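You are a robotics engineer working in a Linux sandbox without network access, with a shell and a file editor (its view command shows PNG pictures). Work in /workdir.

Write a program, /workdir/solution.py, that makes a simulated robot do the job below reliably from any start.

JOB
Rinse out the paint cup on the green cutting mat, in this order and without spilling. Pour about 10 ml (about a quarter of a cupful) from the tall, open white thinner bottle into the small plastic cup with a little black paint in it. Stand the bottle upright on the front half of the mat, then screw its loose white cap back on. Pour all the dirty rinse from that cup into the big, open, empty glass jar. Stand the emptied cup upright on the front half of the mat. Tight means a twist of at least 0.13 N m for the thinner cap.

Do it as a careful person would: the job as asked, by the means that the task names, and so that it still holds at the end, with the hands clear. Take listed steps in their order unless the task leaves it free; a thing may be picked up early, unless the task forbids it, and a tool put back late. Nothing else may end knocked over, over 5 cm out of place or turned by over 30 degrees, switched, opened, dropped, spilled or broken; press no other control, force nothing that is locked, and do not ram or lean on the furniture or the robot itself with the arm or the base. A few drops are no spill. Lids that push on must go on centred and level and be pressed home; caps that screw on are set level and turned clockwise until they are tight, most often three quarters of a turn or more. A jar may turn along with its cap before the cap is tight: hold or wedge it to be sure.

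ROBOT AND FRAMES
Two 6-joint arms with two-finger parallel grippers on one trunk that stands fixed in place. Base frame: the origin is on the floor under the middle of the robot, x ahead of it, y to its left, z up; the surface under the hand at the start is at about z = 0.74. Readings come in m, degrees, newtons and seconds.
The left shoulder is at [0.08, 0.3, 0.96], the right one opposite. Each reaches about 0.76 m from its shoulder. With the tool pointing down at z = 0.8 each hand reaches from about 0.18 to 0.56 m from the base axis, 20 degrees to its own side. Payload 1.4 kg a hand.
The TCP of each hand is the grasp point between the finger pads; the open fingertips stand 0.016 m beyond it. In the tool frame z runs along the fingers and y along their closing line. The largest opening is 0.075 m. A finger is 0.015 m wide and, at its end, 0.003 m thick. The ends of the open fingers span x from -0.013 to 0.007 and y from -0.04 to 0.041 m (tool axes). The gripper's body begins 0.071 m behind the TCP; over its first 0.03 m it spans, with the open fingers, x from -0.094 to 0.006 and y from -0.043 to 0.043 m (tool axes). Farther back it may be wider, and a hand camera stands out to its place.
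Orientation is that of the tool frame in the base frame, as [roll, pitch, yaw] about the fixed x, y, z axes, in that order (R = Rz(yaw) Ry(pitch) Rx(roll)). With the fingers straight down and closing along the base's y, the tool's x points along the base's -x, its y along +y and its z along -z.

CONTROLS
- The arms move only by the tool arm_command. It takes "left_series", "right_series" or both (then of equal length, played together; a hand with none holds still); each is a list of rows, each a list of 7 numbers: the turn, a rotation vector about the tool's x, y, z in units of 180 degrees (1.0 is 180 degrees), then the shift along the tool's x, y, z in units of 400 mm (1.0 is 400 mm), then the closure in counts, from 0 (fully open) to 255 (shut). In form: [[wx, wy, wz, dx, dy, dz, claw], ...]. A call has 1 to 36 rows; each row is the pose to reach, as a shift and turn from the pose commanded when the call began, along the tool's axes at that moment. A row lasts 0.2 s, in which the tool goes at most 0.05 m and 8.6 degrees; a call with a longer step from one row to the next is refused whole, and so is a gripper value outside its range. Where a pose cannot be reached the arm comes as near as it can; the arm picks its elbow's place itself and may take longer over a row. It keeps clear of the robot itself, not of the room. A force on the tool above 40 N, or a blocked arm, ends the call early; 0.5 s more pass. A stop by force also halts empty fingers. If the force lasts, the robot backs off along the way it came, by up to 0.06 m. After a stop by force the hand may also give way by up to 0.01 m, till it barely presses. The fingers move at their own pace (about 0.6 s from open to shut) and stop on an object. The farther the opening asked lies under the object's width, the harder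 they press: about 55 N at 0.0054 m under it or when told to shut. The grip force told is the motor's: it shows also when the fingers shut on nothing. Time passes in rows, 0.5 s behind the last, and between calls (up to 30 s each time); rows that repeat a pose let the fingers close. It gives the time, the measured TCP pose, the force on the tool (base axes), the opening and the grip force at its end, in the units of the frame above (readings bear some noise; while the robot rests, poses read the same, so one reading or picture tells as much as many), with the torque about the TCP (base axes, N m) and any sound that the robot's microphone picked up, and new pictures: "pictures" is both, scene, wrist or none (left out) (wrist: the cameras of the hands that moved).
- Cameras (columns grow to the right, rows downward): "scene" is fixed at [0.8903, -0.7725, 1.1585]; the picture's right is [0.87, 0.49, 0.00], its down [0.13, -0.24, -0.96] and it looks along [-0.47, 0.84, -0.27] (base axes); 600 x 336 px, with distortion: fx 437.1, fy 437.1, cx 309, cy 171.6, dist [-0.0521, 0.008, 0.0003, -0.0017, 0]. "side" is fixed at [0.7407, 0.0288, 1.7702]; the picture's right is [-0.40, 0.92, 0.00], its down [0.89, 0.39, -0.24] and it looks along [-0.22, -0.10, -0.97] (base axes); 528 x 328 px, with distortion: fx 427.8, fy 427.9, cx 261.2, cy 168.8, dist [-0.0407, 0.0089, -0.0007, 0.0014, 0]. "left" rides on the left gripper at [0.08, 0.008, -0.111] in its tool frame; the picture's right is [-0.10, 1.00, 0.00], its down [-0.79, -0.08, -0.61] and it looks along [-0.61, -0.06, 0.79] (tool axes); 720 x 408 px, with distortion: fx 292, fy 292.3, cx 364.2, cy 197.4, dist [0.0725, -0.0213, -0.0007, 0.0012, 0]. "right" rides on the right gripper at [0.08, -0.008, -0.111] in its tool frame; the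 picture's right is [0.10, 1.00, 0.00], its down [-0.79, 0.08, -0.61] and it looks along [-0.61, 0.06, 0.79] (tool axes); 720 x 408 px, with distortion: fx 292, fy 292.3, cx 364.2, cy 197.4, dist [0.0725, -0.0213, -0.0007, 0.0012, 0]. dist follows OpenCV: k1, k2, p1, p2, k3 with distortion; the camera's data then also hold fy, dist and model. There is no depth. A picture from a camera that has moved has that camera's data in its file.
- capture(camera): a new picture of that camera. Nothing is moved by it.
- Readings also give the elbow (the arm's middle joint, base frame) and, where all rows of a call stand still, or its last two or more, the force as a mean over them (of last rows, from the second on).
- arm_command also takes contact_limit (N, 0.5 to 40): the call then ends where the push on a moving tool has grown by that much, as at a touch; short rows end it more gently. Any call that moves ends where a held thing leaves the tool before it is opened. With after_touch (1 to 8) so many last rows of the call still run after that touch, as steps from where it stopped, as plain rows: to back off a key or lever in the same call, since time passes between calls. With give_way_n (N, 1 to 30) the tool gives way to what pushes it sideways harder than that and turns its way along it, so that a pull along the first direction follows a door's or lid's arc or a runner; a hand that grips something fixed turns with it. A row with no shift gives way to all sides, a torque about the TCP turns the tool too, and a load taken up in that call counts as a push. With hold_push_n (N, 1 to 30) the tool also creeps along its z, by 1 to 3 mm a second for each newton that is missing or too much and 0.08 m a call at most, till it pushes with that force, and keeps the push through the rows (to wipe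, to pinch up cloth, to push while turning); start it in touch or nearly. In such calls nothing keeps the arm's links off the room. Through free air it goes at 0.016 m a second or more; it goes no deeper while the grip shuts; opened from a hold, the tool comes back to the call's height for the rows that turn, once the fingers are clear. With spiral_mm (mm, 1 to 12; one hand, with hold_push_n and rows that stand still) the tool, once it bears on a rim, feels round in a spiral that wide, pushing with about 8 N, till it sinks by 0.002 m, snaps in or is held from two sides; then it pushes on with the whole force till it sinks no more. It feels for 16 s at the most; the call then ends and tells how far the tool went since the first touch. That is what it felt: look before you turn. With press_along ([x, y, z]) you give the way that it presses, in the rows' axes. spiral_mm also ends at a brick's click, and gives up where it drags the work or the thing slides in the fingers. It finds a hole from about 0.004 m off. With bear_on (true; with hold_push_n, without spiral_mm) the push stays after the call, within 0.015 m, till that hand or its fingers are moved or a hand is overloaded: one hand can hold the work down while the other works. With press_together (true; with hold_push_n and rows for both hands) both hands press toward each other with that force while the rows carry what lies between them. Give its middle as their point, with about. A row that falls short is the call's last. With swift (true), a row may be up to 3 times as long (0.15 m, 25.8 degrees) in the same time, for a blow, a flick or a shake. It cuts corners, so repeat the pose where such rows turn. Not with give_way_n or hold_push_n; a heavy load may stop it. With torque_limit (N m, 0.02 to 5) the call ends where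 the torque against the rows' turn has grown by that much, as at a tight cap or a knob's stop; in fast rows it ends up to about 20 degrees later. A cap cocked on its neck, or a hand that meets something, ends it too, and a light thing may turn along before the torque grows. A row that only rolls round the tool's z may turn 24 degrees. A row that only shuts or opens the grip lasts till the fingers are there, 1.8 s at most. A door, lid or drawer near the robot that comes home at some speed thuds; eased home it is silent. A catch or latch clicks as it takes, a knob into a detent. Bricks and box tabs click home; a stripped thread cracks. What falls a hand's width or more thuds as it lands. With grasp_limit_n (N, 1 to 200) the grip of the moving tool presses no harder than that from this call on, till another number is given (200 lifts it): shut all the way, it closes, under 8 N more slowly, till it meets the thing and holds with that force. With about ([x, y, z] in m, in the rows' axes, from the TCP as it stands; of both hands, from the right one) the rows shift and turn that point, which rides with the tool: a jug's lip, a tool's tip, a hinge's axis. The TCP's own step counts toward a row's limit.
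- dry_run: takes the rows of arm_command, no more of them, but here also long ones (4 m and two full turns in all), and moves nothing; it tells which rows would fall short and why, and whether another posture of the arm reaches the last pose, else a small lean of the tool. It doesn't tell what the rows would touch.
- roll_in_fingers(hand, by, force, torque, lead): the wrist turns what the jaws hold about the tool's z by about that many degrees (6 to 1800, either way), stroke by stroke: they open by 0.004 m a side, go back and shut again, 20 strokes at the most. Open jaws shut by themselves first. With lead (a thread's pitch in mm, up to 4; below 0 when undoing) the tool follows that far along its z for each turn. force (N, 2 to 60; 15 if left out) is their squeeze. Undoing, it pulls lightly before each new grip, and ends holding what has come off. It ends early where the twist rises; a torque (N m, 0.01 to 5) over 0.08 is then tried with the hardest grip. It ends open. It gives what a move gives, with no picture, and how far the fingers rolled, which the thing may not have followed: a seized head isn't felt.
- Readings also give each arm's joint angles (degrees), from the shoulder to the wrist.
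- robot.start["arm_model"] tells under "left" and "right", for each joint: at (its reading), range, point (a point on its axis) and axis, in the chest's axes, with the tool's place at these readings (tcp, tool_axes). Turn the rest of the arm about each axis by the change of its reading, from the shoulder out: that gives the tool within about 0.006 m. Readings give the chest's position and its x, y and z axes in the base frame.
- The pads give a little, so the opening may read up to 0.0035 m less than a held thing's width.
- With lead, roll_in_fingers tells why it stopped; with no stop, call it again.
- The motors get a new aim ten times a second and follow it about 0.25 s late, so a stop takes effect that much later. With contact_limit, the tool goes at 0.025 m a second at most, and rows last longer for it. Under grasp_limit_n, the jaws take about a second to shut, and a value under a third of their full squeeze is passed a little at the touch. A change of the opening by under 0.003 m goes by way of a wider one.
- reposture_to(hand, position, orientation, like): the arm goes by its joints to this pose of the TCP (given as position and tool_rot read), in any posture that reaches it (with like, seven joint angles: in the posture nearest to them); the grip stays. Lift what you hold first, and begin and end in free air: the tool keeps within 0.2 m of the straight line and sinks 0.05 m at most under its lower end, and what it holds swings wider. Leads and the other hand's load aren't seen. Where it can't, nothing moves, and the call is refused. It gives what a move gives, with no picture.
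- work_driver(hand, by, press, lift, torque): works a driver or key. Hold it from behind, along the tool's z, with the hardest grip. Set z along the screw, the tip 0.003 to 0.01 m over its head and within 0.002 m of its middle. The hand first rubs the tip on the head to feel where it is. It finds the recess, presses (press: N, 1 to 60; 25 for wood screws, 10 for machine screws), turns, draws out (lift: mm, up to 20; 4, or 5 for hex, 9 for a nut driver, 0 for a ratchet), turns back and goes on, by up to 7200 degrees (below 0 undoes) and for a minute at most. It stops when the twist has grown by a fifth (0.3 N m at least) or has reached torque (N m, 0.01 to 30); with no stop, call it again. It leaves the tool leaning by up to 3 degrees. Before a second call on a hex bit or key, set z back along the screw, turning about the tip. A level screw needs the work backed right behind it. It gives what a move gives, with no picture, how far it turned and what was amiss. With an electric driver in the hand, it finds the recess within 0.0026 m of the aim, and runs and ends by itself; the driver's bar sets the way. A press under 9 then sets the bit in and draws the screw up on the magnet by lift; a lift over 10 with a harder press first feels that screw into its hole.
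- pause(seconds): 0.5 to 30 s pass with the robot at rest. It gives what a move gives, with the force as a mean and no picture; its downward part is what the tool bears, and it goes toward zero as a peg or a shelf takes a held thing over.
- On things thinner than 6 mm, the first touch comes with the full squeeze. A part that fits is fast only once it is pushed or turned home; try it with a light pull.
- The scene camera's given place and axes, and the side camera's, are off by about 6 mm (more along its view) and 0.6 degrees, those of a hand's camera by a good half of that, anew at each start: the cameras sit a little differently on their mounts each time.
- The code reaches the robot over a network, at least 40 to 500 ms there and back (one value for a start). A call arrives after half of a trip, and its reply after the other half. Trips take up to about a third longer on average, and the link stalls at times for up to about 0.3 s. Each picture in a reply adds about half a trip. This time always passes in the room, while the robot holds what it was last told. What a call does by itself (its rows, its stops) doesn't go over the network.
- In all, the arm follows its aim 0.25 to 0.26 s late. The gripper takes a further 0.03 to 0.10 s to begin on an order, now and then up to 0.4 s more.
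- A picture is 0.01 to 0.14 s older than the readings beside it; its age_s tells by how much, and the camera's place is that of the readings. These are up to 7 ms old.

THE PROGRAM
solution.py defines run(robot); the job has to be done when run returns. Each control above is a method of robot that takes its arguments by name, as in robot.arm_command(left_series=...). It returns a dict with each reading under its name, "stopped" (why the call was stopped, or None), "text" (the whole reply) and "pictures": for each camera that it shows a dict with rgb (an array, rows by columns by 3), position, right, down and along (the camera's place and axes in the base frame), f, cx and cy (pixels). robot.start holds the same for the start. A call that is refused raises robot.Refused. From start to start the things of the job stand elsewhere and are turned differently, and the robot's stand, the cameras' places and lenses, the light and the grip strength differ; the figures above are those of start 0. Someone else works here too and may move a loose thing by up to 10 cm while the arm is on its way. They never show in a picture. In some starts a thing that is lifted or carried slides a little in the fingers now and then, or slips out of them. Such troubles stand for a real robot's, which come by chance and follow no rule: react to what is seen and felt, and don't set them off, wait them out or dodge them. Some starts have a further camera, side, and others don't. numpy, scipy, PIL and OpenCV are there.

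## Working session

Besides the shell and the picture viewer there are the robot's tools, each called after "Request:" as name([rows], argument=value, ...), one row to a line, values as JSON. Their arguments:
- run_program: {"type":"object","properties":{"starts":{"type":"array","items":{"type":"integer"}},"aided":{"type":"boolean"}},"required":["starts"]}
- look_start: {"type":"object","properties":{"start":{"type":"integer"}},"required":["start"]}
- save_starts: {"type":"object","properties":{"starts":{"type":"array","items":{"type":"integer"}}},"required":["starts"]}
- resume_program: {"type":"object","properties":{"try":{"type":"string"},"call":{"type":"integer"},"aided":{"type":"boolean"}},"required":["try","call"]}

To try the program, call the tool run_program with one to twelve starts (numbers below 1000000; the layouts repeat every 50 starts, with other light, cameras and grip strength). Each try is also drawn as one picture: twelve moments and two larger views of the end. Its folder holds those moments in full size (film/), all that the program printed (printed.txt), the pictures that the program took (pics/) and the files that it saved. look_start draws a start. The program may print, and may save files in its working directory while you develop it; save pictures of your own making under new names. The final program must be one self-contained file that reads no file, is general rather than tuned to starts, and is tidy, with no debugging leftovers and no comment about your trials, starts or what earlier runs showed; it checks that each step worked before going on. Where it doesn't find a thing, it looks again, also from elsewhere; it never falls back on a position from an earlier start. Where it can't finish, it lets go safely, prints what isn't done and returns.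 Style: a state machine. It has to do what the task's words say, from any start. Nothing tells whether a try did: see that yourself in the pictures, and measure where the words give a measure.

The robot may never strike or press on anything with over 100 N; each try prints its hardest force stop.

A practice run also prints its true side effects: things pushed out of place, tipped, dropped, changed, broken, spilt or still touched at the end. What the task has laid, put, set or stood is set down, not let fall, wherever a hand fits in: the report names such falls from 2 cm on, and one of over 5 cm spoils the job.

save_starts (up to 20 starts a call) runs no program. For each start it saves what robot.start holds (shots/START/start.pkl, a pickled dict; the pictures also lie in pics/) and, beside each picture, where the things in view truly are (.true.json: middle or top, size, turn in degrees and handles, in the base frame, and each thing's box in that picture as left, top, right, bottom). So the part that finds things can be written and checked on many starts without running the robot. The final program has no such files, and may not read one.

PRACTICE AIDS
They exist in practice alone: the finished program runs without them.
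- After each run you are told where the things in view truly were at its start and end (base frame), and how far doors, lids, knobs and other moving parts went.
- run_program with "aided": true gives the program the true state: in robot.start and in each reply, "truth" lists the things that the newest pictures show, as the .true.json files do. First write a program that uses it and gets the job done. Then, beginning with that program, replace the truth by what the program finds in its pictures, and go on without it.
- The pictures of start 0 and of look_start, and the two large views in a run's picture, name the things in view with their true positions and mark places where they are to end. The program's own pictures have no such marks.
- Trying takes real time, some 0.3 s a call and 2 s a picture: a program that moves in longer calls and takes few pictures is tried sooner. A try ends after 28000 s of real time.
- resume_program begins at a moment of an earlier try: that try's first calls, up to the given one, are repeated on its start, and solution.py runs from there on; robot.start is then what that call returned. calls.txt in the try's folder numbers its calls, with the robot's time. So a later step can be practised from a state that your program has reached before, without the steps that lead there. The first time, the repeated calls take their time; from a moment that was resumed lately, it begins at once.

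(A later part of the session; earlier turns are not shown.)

```bash
pkill -9 -f p2.py; cd /workdir; wc -l src/*.py; cat dev/mk.sh; cat src/a_base.py src/b_vision.py
```

```text
   133 src/a_base.py
   396 src/b_vision.py
   325 src/c_arm.py
   197 src/d_world.py
   403 src/e_plan.py
   632 src/f_job.py
  2086 total
#!/bin/bash
cd /workdir; cat src/[a-f]_*.py dev/log.py dev/${1:-e7}.py > solution.py; python3 -c "import ast;ast.parse(open('solution.py').read())"; date
"""Rinse out a paint cup: pour thinner into it, cap the bottle, empty the cup into the jar.

Places are given in the mat's frame: its axes follow the printed grid, x and y are close to
those of the robot's base, and z is the height over the mat. Every picture from a hand camera
is located on that grid, which also calibrates the arm. The things are solids of revolution
and are found by their outlines. Lengths are in metres; angles are in degrees, except for
joint angles and rotation vectors, which are in radians.
"""
import heapq
import itertools
from collections import Counter, namedtuple

import cv2
import numpy as np
from scipy import ndimage
from scipy.spatial import cKDTree
from scipy.spatial.transform import Rotation

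TABLE_HEIGHT = 0.742
GRID_PITCH = 0.0254
UP = np.array([0.0, 0.0, 1.0])


class Setback(Exception):
    """A step did not work; the state machine decides how to go on."""


class Stop(Setback):
    """The robot ended a move early."""


def succeeds(action, *arguments):
    try:
        action(*arguments)
    except Setback:
        return False
    return True


# --------------------------------------------------------------------------- geometry

def rotation(vector):
    return cv2.Rodrigues(np.asarray(vector, float).reshape(3, 1))[0]


def rotation_vector(matrix):
    return Rotation.from_matrix(matrix).as_rotvec()


def about_y(degrees):
    return rotation([0, np.radians(degrees), 0])


def about_z(degrees):
    return rotation([0, 0, np.radians(degrees)])


def pose(axes, place):
    result = np.eye(4)
    result[:3, :3], result[:3, 3] = axes, place
    return result


def standing(xy, z=0.0):
    return pose(np.eye(3), [xy[0], xy[1], z])


def inverse(frame):
    return pose(frame[:3, :3].T, -frame[:3, :3].T @ frame[:3, 3])


def transform(frame, points):
    return np.asarray(points) @ frame[:3, :3].T + frame[:3, 3]


def shifted(frame, shift):
    return pose(frame[:3, :3], frame[:3, 3] + shift)


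def turned(frame, turn, pivot):
    return pose(turn @ frame[:3, :3], pivot + turn @ (frame[:3, 3] - pivot))


def nudged(frame, twist):
    """The frame shifted by twist[:3] and turned about its own origin by twist[3:]."""
    return pose(rotation(twist[3:]) @ frame[:3, :3], frame[:3, 3] + twist[:3])


def twist_between(start, end):
    turn = cv2.Rodrigues(end[:3, :3] @ start[:3, :3].T)[0].ravel()
    return np.concatenate([end[:3, 3] - start[:3, 3], turn])


def unit(vectors):
    return vectors / (np.linalg.norm(vectors, axis=-1, keepdims=True) + 1e-12)


def distance(a, b):
    return float(np.linalg.norm(np.subtract(a, b)))


def direction(heading):
    return about_z(heading)[:, 0]


def wrapped(angle):
    return (angle + 180) % 360 - 180


def heading_of(vector):
    return float(np.degrees(np.arctan2(vector[1], vector[0])))


def tilt_of(frame):
    return float(np.degrees(np.arccos(np.clip(frame[2, 2], -1, 1))))


def facing(tool):
    """The heading of a hand that is held with its camera underneath or behind."""
    return heading_of(tool[:3, 2] - tool[:3, 0])


def tool_axes(heading, pitch):
    """Fingers along the heading, pitch below level, closing level, camera underneath."""
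    return about_z(heading) @ about_y(90 + pitch)


def tool_at(place, heading, pitch, point=(0, 0, 0)):
    """The tool pose that has the given point of the tool frame at the place."""
    axes = tool_axes(heading, pitch)
    return pose(axes, place - axes @ point)


# --------------------------------------------------------------------------- pictures

FULL_OPENING = 0.075
# Sections through a finger, in the tool frame: z, x of the back edge, thickness.
FINGER_SECTIONS = np.array([(0.016, -0.009, 0.003), (-0.014, -0.033, 0.007), (-0.034, -0.052, 0.015),
                            (-0.045, -0.070, 0.020), (-0.053, -0.094, 0.023), (-0.070, -0.094, 0.025)])
FINGER_FRONT = 0.007
PALM_Z = -0.060


class View:
    """One picture with the camera's model and pose."""

    def __init__(self, picture):
        self.rgb = np.asarray(picture["rgb"], np.float32)
        self.matrix = np.array([[picture["f"], 0, picture["cx"]],
                                [0, picture.get("fy", picture["f"]), picture["cy"]], [0, 0, 1.0]])
        self.distortion = np.asarray(picture.get("dist", np.zeros(5)), float)
        axes = np.array([picture["right"], picture["down"], picture["along"]]).T
        self.pose = pose(Rotation.from_matrix(axes).as_matrix(), picture["position"] - TABLE_HEIGHT * UP)
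        self.smooth = cv2.GaussianBlur(self.rgb, (0, 0), 0.8)
        # Red over green is low on the mat and on its lines, and high on all else, even on glass.
        red, green, blue = cv2.split(self.smooth)
        self.pale = np.minimum(red / (green + 3), 1)
        self.mat = ((self.pale < 0.62) & (green > 0.9 * blue) & (green > 15)).astype(np.float32)
        self.tool, self.opening = None, FULL_OPENING
        self.hand_mask = np.zeros(self.pale.shape, np.float32)
        self.free_depth = np.full(self.pale.shape, 9, np.float32)
        self.on_grid = False

    def project(self, points):
        local = (np.asarray(points) - self.pose[:3, 3]) @ self.pose[:3, :3]
        depth = np.maximum(local[..., 2], 1e-3)
        x, y = local[..., 0] / depth, local[..., 1] / depth
        k1, k2, p1, p2, k3 = self.distortion
        xc, yc = np.clip(x, -1.4, 1.4), np.clip(y, -1.0, 1.0)
        r2 = xc * xc + yc * yc
        gain = 1 + r2 * (k1 + r2 * (k2 + r2 * k3))
        u = x * gain + 2 * p1 * xc * yc + p2 * (r2 + 2 * xc * xc)
        v = y * gain + 2 * p2 * xc * yc + p1 * (r2 + 2 * yc * yc)
        return np.stack([u, v], -1) * self.matrix.diagonal()[:2] + self.matrix[:2, 2]

    def rays(self, pixels):
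        """Lines of sight in the camera's own axes."""
        flat = cv2.undistortPointsIter(np.asarray(pixels, float).reshape(-1, 1, 2), self.matrix,
                                       self.distortion, None, None, (3, 20, 1e-6)).reshape(-1, 2)
        return np.column_stack([flat, np.ones(len(flat))])

    @staticmethod
    def sample(image, pixels, outside=None):
        lead = pixels.shape[:-1]
        flat = np.clip(pixels.reshape(-1, 2), -1e4, 1e4).astype(np.float32)
        padded = np.zeros((len(flat) // 1024 + 1, 1024, 2), np.float32)
        padded.reshape(-1, 2)[:len(flat)] = flat
        border = cv2.BORDER_REPLICATE if outside is None else cv2.BORDER_CONSTANT
        values = cv2.remap(image, padded, None, cv2.INTER_LINEAR, borderMode=border, borderValue=outside or 0)
        return values.reshape((-1,) + image.shape[2:])[:len(flat)].reshape(lead + image.shape[2:])

    def silhouette(self, clouds):
        """The part of the picture that the hulls of these clouds of points cover, with a margin."""
        mask = np.zeros(self.pale.shape, np.uint8)
        for cloud in clouds:
            pixels = np.clip(self.project(cloud), -5000, 5000)
            cv2.fillConvexPoly(mask, cv2.convexHull(pixels.round().astype(np.int32)), 1)
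        return cv2.dilate(mask, np.ones((7, 7), np.uint8)).astype(np.float32)

    def attach(self, tool, opening):
        """Marks where the camera's own fingers (1) and palm (2) cover the picture."""
        self.tool, self.opening = tool, opening
        fingers = [[(x, side * (opening / 2 + y), z) for z, back, thick in pair
                    for x in (FINGER_FRONT, back) for y in (0, thick)]
                   for side in (-1, 1) for pair in zip(FINGER_SECTIONS, FINGER_SECTIONS[1:])]
        palm = [list(itertools.product((FINGER_FRONT, -0.094), (-0.05, 0.05), (PALM_Z, -0.11)))]
        self.hand_mask = np.maximum(self.silhouette(transform(tool, fingers)),
                                    2 * self.silhouette(transform(tool, palm)))

    def obstruct(self, centres, radii):
        """Marks that nothing behind these balls can be seen."""
        depths = (centres - self.pose[:3, 3]) @ self.pose[:3, 2]
        pixels = np.clip(self.project(centres), -5000, 5000).round().astype(int).tolist()
        for k in np.argsort(-depths)[:np.sum(depths > 0.05)]:
            size = int(self.matrix[0, 0] * (radii[k] + 0.005) / depths[k])
            cv2.circle(self.free_depth, pixels[k], size, float(depths[k]), -1)

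    def at(self, image, points):
        return self.sample(image, self.project(points))

    def sees(self, points):
        """Which of the points are in the picture and not behind a hand."""
        pixels = self.project(points)
        cover = self.sample(self.hand_mask, pixels, outside=2)
        if self.tool is None:
            return cover < 0.1
        between = np.abs((points - self.tool[:3, 3]) @ self.tool[:3, 1]) < self.opening / 2 + 0.002
        depths = (points - self.pose[:3, 3]) @ self.pose[:3, 2]
        return (cover < np.where(between, 1.1, 0.1)) & (depths < self.sample(self.free_depth, pixels))


# --------------------------------------------------------------------------- the mat's grid

def grid_line_pixels(view):
    """Points on the mat's thin bright lines, with the lines' directions."""
    image = view.rgb[..., 1] + 0.5 * view.rgb[..., 2]
    ground = cv2.GaussianBlur(image, (0, 0), 4.0)
    gx, gy, xx, yy, xy = (ndimage.gaussian_filter(image, 1.1, order, truncate=5)
                          for order in ((0, 1), (1, 0), (0, 2), (2, 0), (1, 1)))
    root = np.hypot((xx - yy) / 2, xy)
    across, along = (xx + yy) / 2 - root, (xx + yy) / 2 + root
    angle = 0.5 * np.arctan2(2 * xy, xx - yy) + np.pi / 2
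    nx, ny = np.cos(angle), np.sin(angle)
    step = -(gx * nx + gy * ny) / np.minimum(across, -1e-6)
    keep = ndimage.binary_erosion(view.mat, iterations=3)
    keep &= (-across > 0.02 * ground + 0.5) & (np.abs(along) < -0.4 * across) & (np.abs(step) < 0.55)
    rows, columns = np.nonzero(keep)
    pixels = np.column_stack([columns + (step * nx)[keep], rows + (step * ny)[keep]])
    return pixels, np.column_stack([-ny[keep], nx[keep]])


def on_mat(camera, rays):
    lines = rays @ camera[:3, :3].T
    return camera[:2, 3] - lines[:, :2] * (camera[2, 3] / np.minimum(lines[:, 2:], -0.01))


def jacobian(function, x, step=1e-5):
    value = function(x)
    return value, np.stack([(function(x + step * e) - value) / step for e in np.eye(len(x))], -1)


def off_grid(lengths):
    return (lengths + GRID_PITCH / 2) % GRID_PITCH - GRID_PITCH / 2


def square_up(camera, pixels, tangents, rays):
    """Turns the camera until the stretches of line that it sees run along the x and y axes."""
    a, b = cKDTree(pixels).query_pairs(24, output_type="ndarray").T
    chords = pixels[b] - pixels[a]
    straightness = np.minimum(*(np.abs((unit(chords) * tangents[end]).sum(1)) for end in (a, b)))
    on_one_line = (np.linalg.norm(chords, axis=1) > 17) & (straightness > 0.987)
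    planes = unit(np.cross(rays[a[on_one_line]], rays[b[on_one_line]]))
    for scale in np.repeat([0.08, 0.04, 0.02], 5):
        normals = planes @ camera[:3, :3].T
        axis = np.eye(3)[np.abs(normals[:, :2]).argmin(1)]
        miss, slope = (normals * axis).sum(1), np.cross(normals, axis)
        weighted = slope.T / (1 + (miss / scale) ** 2) ** 2
        camera = nudged(camera, np.r_[0, 0, 0, -np.linalg.solve(weighted @ slope + np.eye(3), weighted @ miss)])
    return camera


def locate_on_grid(view, spread):
    """Fits the camera's pose to the grid, beginning at view.pose with the covariance spread.

    Gives the pose, its information matrix and the crossing of the grid that goes with the pose,
    or None where too little of the grid shows.
    """
    pixels, tangents = grid_line_pixels(view)
    if len(pixels) < 600:
        return None
    rays, ahead, beside = (view.rays(pixels + step) for step in (0, tangents, tangents[:, ::-1] * (1, -1)))
    uncalibrated = np.trace(spread[3:, 3:]) > np.radians(1.5) ** 2
    camera = square_up(view.pose, pixels, tangents, rays) if uncalibrated else view.pose
    places = on_mat(camera, rays)
    course = np.abs(unit(on_mat(camera, ahead) - places))
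    family = np.eye(2, dtype=bool)[course.argmin(1)]
    pixel_size = np.abs(on_mat(camera, beside) - places)[family]
    keep = (course.min(1) < 0.25) & (pixel_size < 0.004) & (pixel_size > 1e-4) & (rays @ camera[2, :3] < -0.12)
    if family[keep].sum(0).min() < (200 if uncalibrated else 100):
        return None
    rays, family, pixel_size, offsets = rays[keep], family[keep], pixel_size[keep], places[keep] - camera[:2, 3]

    scales = 1 + np.linspace(-1, 1, 61) * (0.03 if uncalibrated else 0.008) / max(camera[2, 3], 0.03)
    waves = np.array([[np.exp(2j * np.pi * scale * offsets[family[:, k], k] / GRID_PITCH).sum() for k in (0, 1)]
                      for scale in scales])
    best = np.abs(waves).sum(1).argmax()
    crossing = camera[:2, 3] + np.angle(waves[best]) / (2 * np.pi) * GRID_PITCH
    camera = shifted(camera, camera[2, 3] * (scales[best] - 1) * UP)

    prior = np.linalg.inv(9 * spread)
    trust = min(0.7, 1500 / len(rays))
    for scale in np.repeat([2.0, 1.0, 0.6], 3):
        lines, slope = jacobian(lambda twist: (on_mat(nudged(camera, twist), rays) - crossing)[family], np.zeros(6))
        miss = off_grid(lines) / pixel_size
        slope /= pixel_size[:, None]
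        weighted = trust * slope.T / (1 + (miss / scale) ** 2) ** 2
        information = weighted @ slope
        pull = prior @ twist_between(camera, view.pose)
        camera = nudged(camera, np.linalg.solve(information + prior, pull - weighted @ miss))
    hits, by_chance = np.abs(miss) < 0.8, 1.6 * pixel_size / GRID_PITCH
    return (camera, information, crossing) if min(np.mean((hits - by_chance)[f]) for f in family.T) > 0.2 else None


# --------------------------------------------------------------------------- outlines

BORDER, CREASE, LINE = range(3)
RING = np.array([direction(heading) for heading in range(0, 360, 30)])


class Shape:
    """A solid of revolution about z.

    profile holds (radius, z) from foot to top. Each ring is (radius, z, first, last, kind): an
    edge that shows from first to last degrees on either side of the direction to the camera.
    """

    def __init__(self, profile, rings, spacing):
        self.profile = np.array(profile) / 1000
        self.radius, self.height = self.profile.max(0)
        sides = []
        for a, b in zip(self.profile, self.profile[1:]):
            count = int(distance(a, b) / spacing + 0.5)
            sides += [(*(a + (b - a) * (k + 0.5) / count), *unit(b - a)) for k in range(count)]
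        self.sides = np.array(sides)
        arcs = []
        for radius, z, first, last, kind in rings:
            count = max(2, int(np.radians(last - first) * radius / 1000 / spacing))
            angles = np.radians(first + (last - first) * (np.arange(count) + 0.5) / count)
            arcs += [(radius / 1000, z / 1000, sign * angle, kind) for angle in angles for sign in (-1, 1)]
        self.arcs = np.array(arcs)
        self.kinds = np.concatenate([np.full(2 * len(sides), BORDER), self.arcs[:, 3].astype(int)])
        levels = np.linspace(0, self.height, int(self.height / 0.013) + 2)
        self.surface = np.vstack([self.radius_at(z) * RING + z * UP for z in levels])

    def radius_at(self, z):
        return np.interp(z, self.profile[:, 1], self.profile[:, 0])

    def edges(self, eye):
        """Points on the edges seen from eye (any leading axes), and the edges' directions there."""
        facing = np.arctan2(eye[..., 1:2], eye[..., 0:1])
        r, z, dr, dz = np.tile(self.sides, (2, 1)).T
        hand = np.repeat([-1, 1], len(self.sides))
        cosine = (r - dr / dz * (z - eye[..., 2:3])) / (np.hypot(eye[..., 0:1], eye[..., 1:2]) + 1e-6)
        angle = facing + hand * np.arccos(np.clip(cosine, -1, 1))
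        angle = np.concatenate([angle, facing + self.arcs[:, 2]], -1)
        r, z = np.concatenate([r, self.arcs[:, 0]]), np.concatenate([z, self.arcs[:, 1]])
        dr, dz = (np.pad(hand * part, (0, len(self.arcs))) for part in (dr, dz))
        around = np.arange(len(r)) >= len(hand)
        c, s, one = np.cos(angle), np.sin(angle), np.ones_like(angle)
        return (np.stack([r * c, r * s, z * one], -1),
                np.stack([dr * c - around * s, dr * s + around * c, dz * one], -1))

    def gap(self, points):
        """Roughly how far points, given in the shape's own frame, lie outside it."""
        radial, z = np.hypot(points[..., 0], points[..., 1]), points[..., 2]
        beside, beyond = radial - self.radius_at(z), np.maximum(z - self.height, -z)
        return np.where((beside > 0) & (beyond > 0), np.hypot(beside, beyond), np.maximum(beside, beyond))


BOTTLE_BODY = [(30.3, 5), (30.3, 137), (29, 143), (26.2, 149), (21.5, 154), (14.3, 159), (12.9, 164)]
FOOT_AND_LABEL = [(29.3, 2, 0, 70, BORDER), (30, 82.3, 0, 65, CREASE), (30, 137, 0, 65, CREASE)]
BOTTLE = Shape(BOTTLE_BODY + [(12.5, 178)], FOOT_AND_LABEL + [(12.3, 178.3, 0, 180, CREASE)], 0.003)
CAPPED_BOTTLE = Shape(BOTTLE_BODY + [(14, 164.8), (15.2, 165.6), (15.2, 182)],
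                      FOOT_AND_LABEL + [(15, 182, 0, 180, CREASE)], 0.003)
NECK = Shape([(12.6, 163), (12.4, 177)],
             [(14.2, 159.5, 0, 70, CREASE), (12.3, 177.7, 95, 180, BORDER), (10.6, 178, 0, 120, CREASE)], 0.0015)
CAP = Shape([(15.2, 0), (15.2, 16)], [(15.1, 0, 0, 80, BORDER), (15, 16, 0, 80, CREASE), (15, 16.2, 95, 180, BORDER)],
            0.0015)
CUP = Shape([(15.9, 0), (22.2, 38)], [(15.6, 0, 0, 70, BORDER), (22.5, 37.9, 0, 180, LINE)], 0.002)
JAR_PROFILE, JAR_FOOT = [(34.2, 4), (34.2, 70), (32.3, 76), (29.5, 83), (28.3, 92)], (33.8, 2.7, 0, 70, BORDER)
JAR = Shape(JAR_PROFILE, [JAR_FOOT, (27.5, 92, 0, 180, LINE)], 0.004)
JAR_FROM_THE_SIDE = Shape(JAR_PROFILE, [JAR_FOOT], 0.004)


def edge_pixels(view, points, tangents):
    """Where edges lie in the picture, and their normals, which point outward on a border."""
    pixels = view.project(points)
    along = unit(view.project(points + 1e-4 * tangents) - pixels)
    return pixels, along[..., ::-1] * (-1, 1)


def edge_candidates(view, pixels, normals, kinds, reach):
    """The strongest edges across each model edge: their offsets in pixels and strengths (0 to 1)."""
    steps = np.arange(-reach - 2, reach + 2.01, 0.5)
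    across = pixels[:, None] + steps[:, None] * normals[:, None]
    along = (normals[:, ::-1] * (1, -1))[:, None]
    colour = np.mean([view.sample(view.smooth, across + k * along) for k in (-1, 0, 1)], 0)
    colour = ndimage.gaussian_filter1d(colour, 1.0, axis=1)
    change = colour[:, 2:] - colour[:, :-2]
    level = ndimage.uniform_filter1d(colour, 13, axis=1)[:, 1:-1] + 12
    response = np.linalg.norm(change / level, axis=-1)
    red = np.pad(colour[..., 0], ((0, 0), (2, 2)), "edge")
    ridge = np.maximum(2 * red[:, 3:-3] - red[:, 6:] - red[:, :-6], 0) / level[..., 0]
    response = np.where((kinds == LINE)[:, None], ridge, response)
    before, peak, after = response[:, :-2], response[:, 1:-1], response[:, 2:]
    offsets = steps[2:-2] + 0.25 * (after - before) / np.maximum(2 * peak - before - after, 1e-6)
    strengths = np.where((peak >= before) & (peak > after), peak ** 2 / (peak ** 2 + 0.1 ** 2), 0)
    order = np.argsort(-strengths, 1)[:, :6]
    return np.take_along_axis(offsets, order, 1).clip(-99, 99), np.take_along_axis(strengths, order, 1)


def match_edges(slope, offsets, strengths, x, widths):
    """Moves x (in units of its prior spread) so that the model's edges meet the candidates."""
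    start = x
    for width in widths:
        misses = offsets - (slope @ x)[:, None]
        votes = strengths * np.exp(-0.5 * (misses / width) ** 2)
        shares = votes / (votes.sum(1, keepdims=True) + 0.15)
        weighted = 0.3 * slope.T / width ** 2
        x = np.linalg.solve(weighted * shares.sum(1) @ slope + np.eye(len(start)),
                            weighted @ (shares * offsets).sum(1))
    support = (strengths * np.exp(-0.5 * (offsets - (slope @ x)[:, None]) ** 2)).max(1)
    return x, support


def fit_edges(views, model, spread):
    """Finds the parameters at which model(view, x) -> (points, tangents, kinds) fits the views.

    The parameters are expected near zero, within spread. Gives them and the share of the
    model's visible edges that the pictures bear out.
    """
    spread = np.asarray(spread, float)
    x, support = np.zeros(len(spread)), np.zeros(1)
    for stage in range(3):
        parts = []
        for view in views:
            points, tangents, kinds = model(view, x * spread)
            seen = view.sees(points)
            if seen.sum() < 10:
                continue
            pixels, normals = edge_pixels(view, points[seen], tangents[seen])
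            _, motion = jacobian(lambda y: view.project(model(view, y * spread)[0][seen]), x, 1e-2)
            slope = np.einsum("nij,ni->nj", motion, normals)
            reach = 4 if stage else int(np.clip(2.5 * np.median(np.linalg.norm(slope, axis=1)), 4, 30))
            offsets, strengths = edge_candidates(view, pixels, normals, kinds[seen], reach)
            parts.append((slope, offsets + (slope @ x)[:, None], strengths))
        if not parts:
            return np.zeros(len(spread)), 0.0
        slope, offsets, strengths = (np.concatenate(part) for part in zip(*parts))
        starts = [x]
        if stage == 0:
            guesses = np.random.default_rng(0).normal(size=(800, len(x))) * np.linspace(0.3, 1.3, 800)[:, None]
            misses = (offsets[::2] - (guesses @ slope[::2].T)[..., None]).astype(np.float32)
            merit = (strengths[::2] / (1 + (misses / 2.5) ** 2)).max(2).sum(1)
            starts += list(guesses[np.argsort(-merit)[:8]])
        widths = np.repeat([1.5, 1.0, 0.7] if stage else [3.0, 2.0, 1.2], 3)
        x, support = max((match_edges(slope, offsets, strengths, start, widths) for start in starts),
                         key=lambda result: result[1].sum() - result[0] @ result[0])
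    return x * spread, float(support.mean())


def fit_shape(views, shape, frame, shift, lift=0.0, lean=0.0, pivot=0.0):
    """Refines a shape's pose; gives the pose and how well it is borne out (0 to 1).

    It may be off by about shift across its axis and lift along it, and lean by about lean
    degrees about the point of its axis at the height pivot.
    """
    def placed(x):
        return frame @ shifted(turned(np.eye(4), rotation([x[3], x[4], 0]), pivot * UP), x[:3])

    def model(view, x):
        where = placed(x)
        points, tangents = shape.edges(transform(inverse(where), view.pose[:3, 3]))
        return transform(where, points), tangents @ where[:3, :3].T, shape.kinds

    x, support = fit_edges(views, model, [shift, shift, lift, np.radians(lean), np.radians(lean)])
    return placed(x), support


def agreement(view, shape, frame):
    """How well the picture's edges, however faint, run along those of the shape (up to 1)."""
    points, tangents = shape.edges(transform(inverse(frame), view.pose[:3, 3]))
    points, tangents = transform(frame, points), tangents @ frame[:3, :3].T
    pixels, normals = edge_pixels(view, points, tangents)
    near = pixels + np.arange(-1, 2)[:, None, None] * normals
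    across, along = (((view.sample(view.smooth, near + step) - view.sample(view.smooth, near - step)) ** 2).sum((0, 2))
                     for step in (normals, normals[:, ::-1] * (1, -1)))
    seen = view.sees(points)
    return float(((across - along) / (across + along + 36))[seen].sum() / max(seen.sum(), 30))


# Edges of a finger that its camera sees (mm): both ends as (x, distance behind the pad, z), and a count.
FINGER_EDGES = [((-4, -0.2, 15), (-35, 1.3, -16), 16), ((6, 0, 4), (8.5, 1.6, -48.7), 12),
                ((8.5, 1.3, 13.2), (8.3, 6.2, -14), 12), ((8.3, 6.2, -14), (8.4, 22.6, -54), 16),
                ((5.2, 0.5, 16.3), (5.5, 1.7, 16.6), 3)]
RACK_EDGE = ((7, -30, -63.6), (7, -2, -63.6), 20)
RAIL_EDGE = ((-1, -33, -69.8), (-1, -15, -69.8), 12)


def fit_mount(pictures, mount):
    """The camera's true pose in the tool frame, from where the open fingers show in its pictures."""
    views = [View(picture) for picture in pictures]
    for view in views:
        view.pose = mount
    points, tangents = [], []
    camera_side = np.sign(mount[1, 3])
    for side, own_edge in ((camera_side, RACK_EDGE), (-camera_side, RAIL_EDGE)):
        for first, last, count in FINGER_EDGES + [own_edge]:
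            a, b = (np.array([first, last]) / 1000 + (0, FULL_OPENING / 2, 0)) * (1, side, 1)
            points += [a + (b - a) * (k + 0.5) / count for k in range(count)]
            tangents += [unit(b - a)] * count

    def model(_, x):
        return transform(nudged(np.eye(4), x), points), np.array(tangents), np.full(len(points), CREASE)

    x, support = fit_edges(views, model, [0.003] * 3 + [0.004] * 3)
    return inverse(nudged(np.eye(4), x)) @ mount if support > 0.45 else mount
```

```bash
cd /workdir; cat src/c_arm.py
```

```text
# --------------------------------------------------------------------------- arms

JOINTS = [0, 1, 3, 4, 5, 6]
# How far each joint trails its command while it slides against its friction.
FRICTION_LAG = np.radians([0.14, 0.65, 0.40, 0.22, 0.18, 0.20])
STIFFNESS = np.array([75, 75, 75, 17, 10, 8])  # N m a radian
# How far each link trails its motor.
BACKLASH = np.radians([0.15, 0.04, 0.01, 0.01, 0.03, 0.03])
HAND_MIDDLE = np.array([-0.035, 0, -0.1])
# Calibration terms: the joints' offsets, sag and play, and twists of the arm's base and of the camera's seat.
OFFSET, SAG, PLAY, BASE, SEAT = (slice(first, first + 6) for first in range(0, 30, 6))
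CALIBRATION_SPREAD = np.concatenate([np.radians([0.4, 0.7, 0.9, 2.5, 2.5, 2.5]), np.radians([0, 0.15, 0.15, 0.2, 0.1, 0]),
                                     np.radians([0.05, 0.03, 0.04, 0.05, 0.08, 0.08]),
                                     [0.0025, 0.0025, 0.002], np.radians([0.3, 0.5, 0]),
                                     [0.0006] * 3, np.radians([0.3] * 3)])
USUAL_SAG = np.radians([0, -0.27, 0, -0.35, -0.05, 0])
USUAL_LEAN = np.radians([0, -0.8, 0])


class Arm:
    """Kinematics and calibration of one arm. Joint angles q are true ones unless called a reading."""

    def __init__(self, side, start):
        self.side = side
        model = start["arm_model"][side]
        chest = pose(np.array(start["chest axes"]).T, start["chest position"] - TABLE_HEIGHT * UP)
        self.home = np.radians(model["at"])[JOINTS]
        self.limits = np.radians(model["range"])[JOINTS].T
        self.axes = unit(np.array(model["axis"])[JOINTS]) @ chest[:3, :3].T
        self.points = transform(chest, np.array(model["point"])[JOINTS])
        self.home_tool = chest @ pose(Rotation.from_matrix(np.array(model["tool_axes"]).T).as_matrix(), model["tcp"])
        self.terms = np.concatenate([np.zeros(6), USUAL_SAG, np.zeros(9), USUAL_LEAN, np.zeros(6)])
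        self.home_levers = self.levers(self.home[None], HAND_MIDDLE)
        # The readings are more nearly right about the TCP's place than about the tool's turn.
        spread = np.diag(CALIBRATION_SPREAD)
        spread[BASE][:3] -= self.chain(self.home[None])[1][0, :3] @ spread[OFFSET]
        self.covariance = spread @ spread.T
        self.reading, self.slack = self.home, np.zeros(6)
        self.read(start)
        self.mount = inverse(self.chain(self.reading[None], as_read=True)[0][0]) @ View(start["pictures"][side]).pose
        self.command, self.sliding = self.reading.copy(), np.zeros(6)
        self.claw = 0
        self.held, self.grip, self.width = None, None, None
        self.way_out = None
        self.lift, self.lift_point = 0.0, np.zeros(3)
        self.berth = 0.0

    def chain(self, q, as_read=False):
        """Tool poses, Jacobians and points on the joint axes for rows of joint angles."""
        base = np.eye(4) if as_read else nudged(self.home_tool, self.terms[BASE]) @ inverse(self.home_tool)
        turn, shift = np.tile(base[:3, :3], (len(q), 1, 1)), np.tile(base[:3, 3], (len(q), 1))
        axes, points = [], []
        for axis, point, angle in zip(self.axes, self.points, (q - self.home).T):
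            axes.append(turn @ axis)
            points.append(turn @ point + shift)
            turn = turn @ Rotation.from_rotvec(angle[:, None] * axis).as_matrix()
            shift = points[-1] - turn @ point
        tools = np.tile(np.eye(4), (len(q), 1, 1))
        tools[:, :3, :3], tools[:, :3, 3] = turn, shift
        tools = tools @ self.home_tool
        axes, points = np.stack(axes, 1), np.stack(points, 1)
        slopes = np.concatenate([np.cross(axes, tools[:, None, :3, 3] - points), axes], 2)
        return tools, slopes.transpose(0, 2, 1), points

    def levers(self, q, point):
        """The lever arm, about each joint, of an upward force at a point of the tool frame."""
        tools, slopes, _ = self.chain(q)
        return slopes[:, 2] + np.einsum("nij,ni->nj", slopes[:, 3:], np.cross(tools[:, :3, :3] @ point, UP))

    def solve(self, goals):
        """Joint angles for tool poses, and by how many degrees each stays inside the arm's limits."""
        goals = np.array(goals).reshape(-1, 4, 4)
        places = goals[:, :3, 3]
        q = np.tile(self.home, (len(goals), 1))
        reach, home_reach = places - self.points[0], self.home_tool[:3, 3] - self.points[0]
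        q[:, 0] += self.axes[0, 2] * (np.arctan2(reach[:, 1], reach[:, 0]) - np.arctan2(*home_reach[1::-1]))
        low, high = self.limits + (np.maximum(self.terms[OFFSET], 0), np.minimum(self.terms[OFFSET], 0))
        low[2] = np.radians(22)  # keeps the elbow bent
        weights = np.array([1, 1, 1, 0.2, 0.2, 0.2])
        busy = np.ones(len(goals), bool)
        for _ in range(30):
            tools, slopes, _ = self.chain(q[busy])
            turns = Rotation.from_matrix(goals[busy, :3, :3] @ tools[:, :3, :3].transpose(0, 2, 1)).as_rotvec()
            miss = np.column_stack([places[busy] - tools[:, :3, 3], turns]) * weights
            size = np.linalg.norm(miss, axis=1)
            slopes = (slopes * weights[:, None]).transpose(0, 2, 1)
            damping = (1e-7 + 0.05 * size ** 2)[:, None, None] * np.eye(6)
            step = np.linalg.solve(slopes @ slopes.transpose(0, 2, 1) + damping, slopes @ miss[..., None])[..., 0]
            q[busy] = np.clip(q[busy] + step / np.maximum(1, 2 * np.abs(step).max(1, keepdims=True)), low, high)
            busy[busy] = size > 1e-4
            if not busy.any():
                break
        return q, np.where(busy, -1, np.degrees(np.minimum(q - low, high - q).min(1)))

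    def reach(self, goals):
        """Joint angles for tool poses that must all be within reach."""
        q, margins = self.solve(goals)
        if margins.min() < 0:
            raise Setback(f"the {self.side} arm cannot reach so far")
        return q

    def offsets(self, q):
        """True joint angles less their readings, and how that varies with the sag terms."""
        lever = (self.levers(q, HAND_MIDDLE) - self.home_levers) / 0.3
        return self.terms[OFFSET] + self.terms[SAG] * lever + self.terms[PLAY], lever

    def read(self, reply):
        joints = np.radians(reply[self.side + "_joint angles"])[JOINTS]
        tools, slopes, _ = self.chain(joints[None], as_read=True)
        slope = slopes[0, :3]
        miss = reply[self.side + "_position"] - TABLE_HEIGHT * UP - tools[0, :3, 3]
        joints += slope.T @ np.linalg.solve(slope @ slope.T + 0.02 * np.eye(3), miss)
        kept = np.ones(len(self.terms))
        kept[PLAY] = 0.95 * np.exp(-np.abs(joints - self.reading) / np.radians(15))
        self.terms *= kept
        self.covariance = self.covariance * np.outer(kept, kept) + np.diag((1 - kept ** 2) * CALIBRATION_SPREAD ** 2)
        self.reading, self.slack = joints, np.clip(self.slack + joints - self.reading, -BACKLASH, BACKLASH)
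        self.opening = reply[self.side + "_gripper_width"]
        self.force = np.array(reply[self.side + "_force"])
        self.torque = np.array(reply[self.side + "_ft_torque"])

    @property
    def q(self):
        return self.reading - self.slack + self.offsets(self.reading[None])[0][0]

    @property
    def tool(self):
        return self.chain(self.q[None])[0][0]

    @property
    def load(self):
        """The pose of the held thing."""
        return self.tool @ self.grip

    @property
    def still_holds(self):
        return self.held is not None and abs(self.opening - self.width) < 0.005

    def camera_for(self, tool):
        return tool @ nudged(np.eye(4), self.terms[SEAT]) @ self.mount

    def camera_slope(self):
        """How the camera's pose changes with the calibration terms."""
        tool, slope = self.tool, np.zeros((6, len(self.terms)))
        joints = self.chain(self.q[None])[1][0]
        slope[:, OFFSET] = slope[:, PLAY] = joints
        slope[:, SAG] = joints * self.offsets(self.reading[None])[1]
        slope[:, BASE] = np.eye(6)
        slope[:3, BASE][:, 3:] = np.cross(np.eye(3), (tool - self.home_tool)[:3, 3]).T
        slope[:, SEAT] = np.kron(np.eye(2), tool[:3, :3])
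        slope[:3] += np.cross(slope[3:].T, (self.camera_for(tool) - tool)[:3, 3]).T
        return slope

    def learn(self, camera, noise):
        """Adjusts the calibration to a measured camera pose with the covariance noise."""
        before = self.terms.copy()
        for _ in range(3):
            slope = self.camera_slope()
            gain = self.covariance @ slope.T @ np.linalg.inv(slope @ self.covariance @ slope.T + noise)
            miss = twist_between(self.camera_for(self.tool), camera)
            self.terms = before + gain @ (miss + slope @ (self.terms - before))
        self.covariance = self.covariance - gain @ slope @ self.covariance

    def locate(self, picture, origin):
        """Makes a view of a picture from this hand, and learns from the grid in it.

        origin is a crossing of the grid; the first picture that shows the grid fixes it.
        """
        view = View(picture)
        view.pose = self.camera_for(self.tool)
        slope = self.camera_slope()
        floor = np.diag([0.0001] * 3 + [0.0003] * 3) ** 2
        found = locate_on_grid(view, slope @ self.covariance @ slope.T + floor)
        if found:
            camera, information, crossing = found
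            noise = np.linalg.inv(information + np.eye(6)) + floor
            # Turn and height come first: they tell which cell of the grid lies under the camera.
            self.learn(camera, 4 * noise + np.diag([1, 1, 0, 0, 0, 0]))
            slide = (self.camera_for(self.tool) - camera)[:2, 3]
            origin = crossing + slide if origin is None else origin
            slide += off_grid(origin - crossing - slide)
            self.learn(shifted(camera, [*slide, 0]), noise)
        view.pose, view.on_grid = self.camera_for(self.tool), bool(found)
        view.attach(self.tool, self.opening)
        return view, origin

    def commands(self, path):
        """What to command so that the soft joints follow the path despite their friction.

        The tool then also pulls upward with self.lift newtons at self.lift_point.
        """
        readings, result = path - self.offsets(path)[0], []
        for previous, reading in zip([self.reading - self.slack, *readings], readings):
            self.sliding = np.clip(self.sliding + (reading - previous) / np.radians(0.15), -1, 1)
            result.append(reading + (FRICTION_LAG + BACKLASH) * self.sliding)
        return result + self.lift * self.levers(path, self.lift_point) / STIFFNESS

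    def rows(self, commands):
        tools = self.chain(np.vstack([self.command, commands]), as_read=True)[0]
        steps = inverse(tools[0]) @ tools[1:]
        return [[*map(float, rotation_vector(step[:3, :3]) / np.pi), *map(float, step[:3, 3] / 0.4), self.claw]
                for step in steps]

    def timed(self, route, pace):
        """Joint angles, one set a row, that run through the route with a soft start and stop.

        At pace 1 the tool goes up to 0.035 m or 6 degrees in a row.
        """
        route = np.vstack([self.q, route])
        fine = np.vstack([np.linspace(a, b, 12, endpoint=False) for a, b in zip(route, route[1:])] + [route[-1]])
        tools = self.chain(fine)[0]
        twists = np.array([twist_between(a, b) for a, b in zip(tools, tools[1:])])
        effort = np.max([np.linalg.norm(twists[:, :3], axis=1) / 0.035,
                         np.linalg.norm(twists[:, 3:], axis=1) / np.radians(6),
                         np.abs(np.diff(fine, axis=0)).max(1) / np.radians(10)], 0)
        along = np.concatenate([[0], np.cumsum(effort / pace + 1e-9)])
        count = int(along[-1] + min(3, 1 + 3 * along[-1]))
        speeds = np.minimum(np.minimum(np.arange(count), np.arange(count)[::-1]) + 1, 3)
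        marks = np.cumsum(speeds) / speeds.sum() * along[-1]
        return np.column_stack([np.interp(marks, along, joint) for joint in fine.T])


def straight(start, end, point=(0, 0, 0)):
    """Poses from start (left out) to end that carry the given point of the frame along a line."""
    a, b = transform(start, point), transform(end, point)
    turn = twist_between(start, end)[3:]
    count = int(max(distance(a, b) / 0.015, np.linalg.norm(turn) / np.radians(6))) + 1
    result = []
    for share in np.arange(1, count + 1) / count:
        axes = rotation(share * turn) @ start[:3, :3]
        result.append(pose(axes, a + share * (b - a) - axes @ point))
    return result


def through(*poses):
    return [step for start, end in zip(poses, poses[1:]) for step in straight(start, end)]


class Body:
    """Moves the arms and takes their pictures."""

    def __init__(self, robot):
        self.robot = robot
        self.left, self.right = self.arms = [Arm(side, robot.start) for side in ("left", "right")]
        self.origin = None

    def other(self, arm):
        return self.left if arm is self.right else self.right

    def call(self, control, commands, **options):
        try:
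            return control(**{arm.side + "_series": arm.rows(rows) for arm, rows in commands.items()}, **options)
        except self.robot.Refused as refusal:
            for arm in commands:
                arm.command = arm.reading.copy()
            raise Setback(f"a move was refused ({refusal})") from refusal

    def rehearse(self, commands):
        """The robot knows its own bulk best. If it would halt the move, the arms keep a wider berth from then on."""
        if "other arm" in self.call(self.robot.dry_run, commands)["text"]:
            for arm in self.arms:
                arm.berth += 0.005
            raise Setback("the arms would meet")

    def send(self, commands, **options):
        """Sends rows of joint commands; raises Stop if the robot does not play them out."""
        reply = self.call(self.robot.arm_command, commands, **options)
        for arm in self.arms:
            arm.read(reply)
        stop = reply["stopped"]
        for arm, rows in commands.items():
            arm.command = np.array(arm.reading if reply["stopped"] else rows[-1])
            if not reply["stopped"] and f"{arm.side} hand out of reach" in reply["text"]:
                arm.command = arm.reading + FRICTION_LAG * arm.sliding
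                if np.abs(arm.command - rows[-1]).max() > np.radians(2.5):
                    stop = f"the {arm.side} arm fell short"
        if stop:
            raise Stop(stop)
        return reply

    def play(self, paths, learn=0.5, rest=0, **options):
        """Plays timed paths. The share learn of a miss at their end is made up for from then on."""
        count = max(map(len, paths.values())) + rest
        paths = {arm: np.pad(path, ((0, count - len(path)), (0, 0)), "edge") for arm, path in paths.items()}
        commands = {arm: arm.commands(path) for arm, path in paths.items()}
        for first in range(0, count, 36):
            part = {arm: rows[first:first + 36] for arm, rows in commands.items()}
            self.rehearse(part)
            reply = self.send(part, **options)
        for arm, path in paths.items():
            arm.command += learn * np.clip(arm.q - path[-1], -0.02, 0.02)
        return reply

    def inch(self, arm, joints, axes, shift):
        """Shifts the tool a little along some axes by as many joints; friction holds the other joints still."""
        steps = np.zeros(6)
        steps[joints] = np.linalg.solve(arm.chain(arm.q[None])[1][0][np.ix_(axes, joints)], shift)
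        steps = np.where(np.abs(steps) < np.radians(0.06), 0, np.clip(steps, -0.05, 0.05))
        sliding = np.where(steps, np.sign(steps), arm.sliding)
        start = arm.command + 0.8 * FRICTION_LAG * (sliding - arm.sliding)
        arm.sliding = sliding
        self.send({arm: np.linspace(start, start + steps, 2 + int(np.linalg.norm(shift) / 0.0015))})

    def follow(self, arm, poses, pace=1.0, **options):
        return self.play({arm: arm.timed(arm.reach(poses), pace)}, **options)

    def move(self, arm, goal, pace=1.0, **options):
        return self.follow(arm, straight(arm.tool, goal), pace, **options)

    def wait(self, arm, rows=2, **options):
        return self.send({arm: np.tile(arm.command, (rows, 1))}, **options)

    def set_grip(self, arm, opening, force=200):
        arm.claw = int(round(255 * (1 - opening / FULL_OPENING)))
        try:
            self.wait(arm, grasp_limit_n=force)
        except Stop:
            self.wait(arm)

    def look(self, arm, picture=None):
        picture = picture or self.robot.capture(camera=arm.side)["pictures"][arm.side]
        view, self.origin = arm.locate(picture, self.origin)
        return view
```

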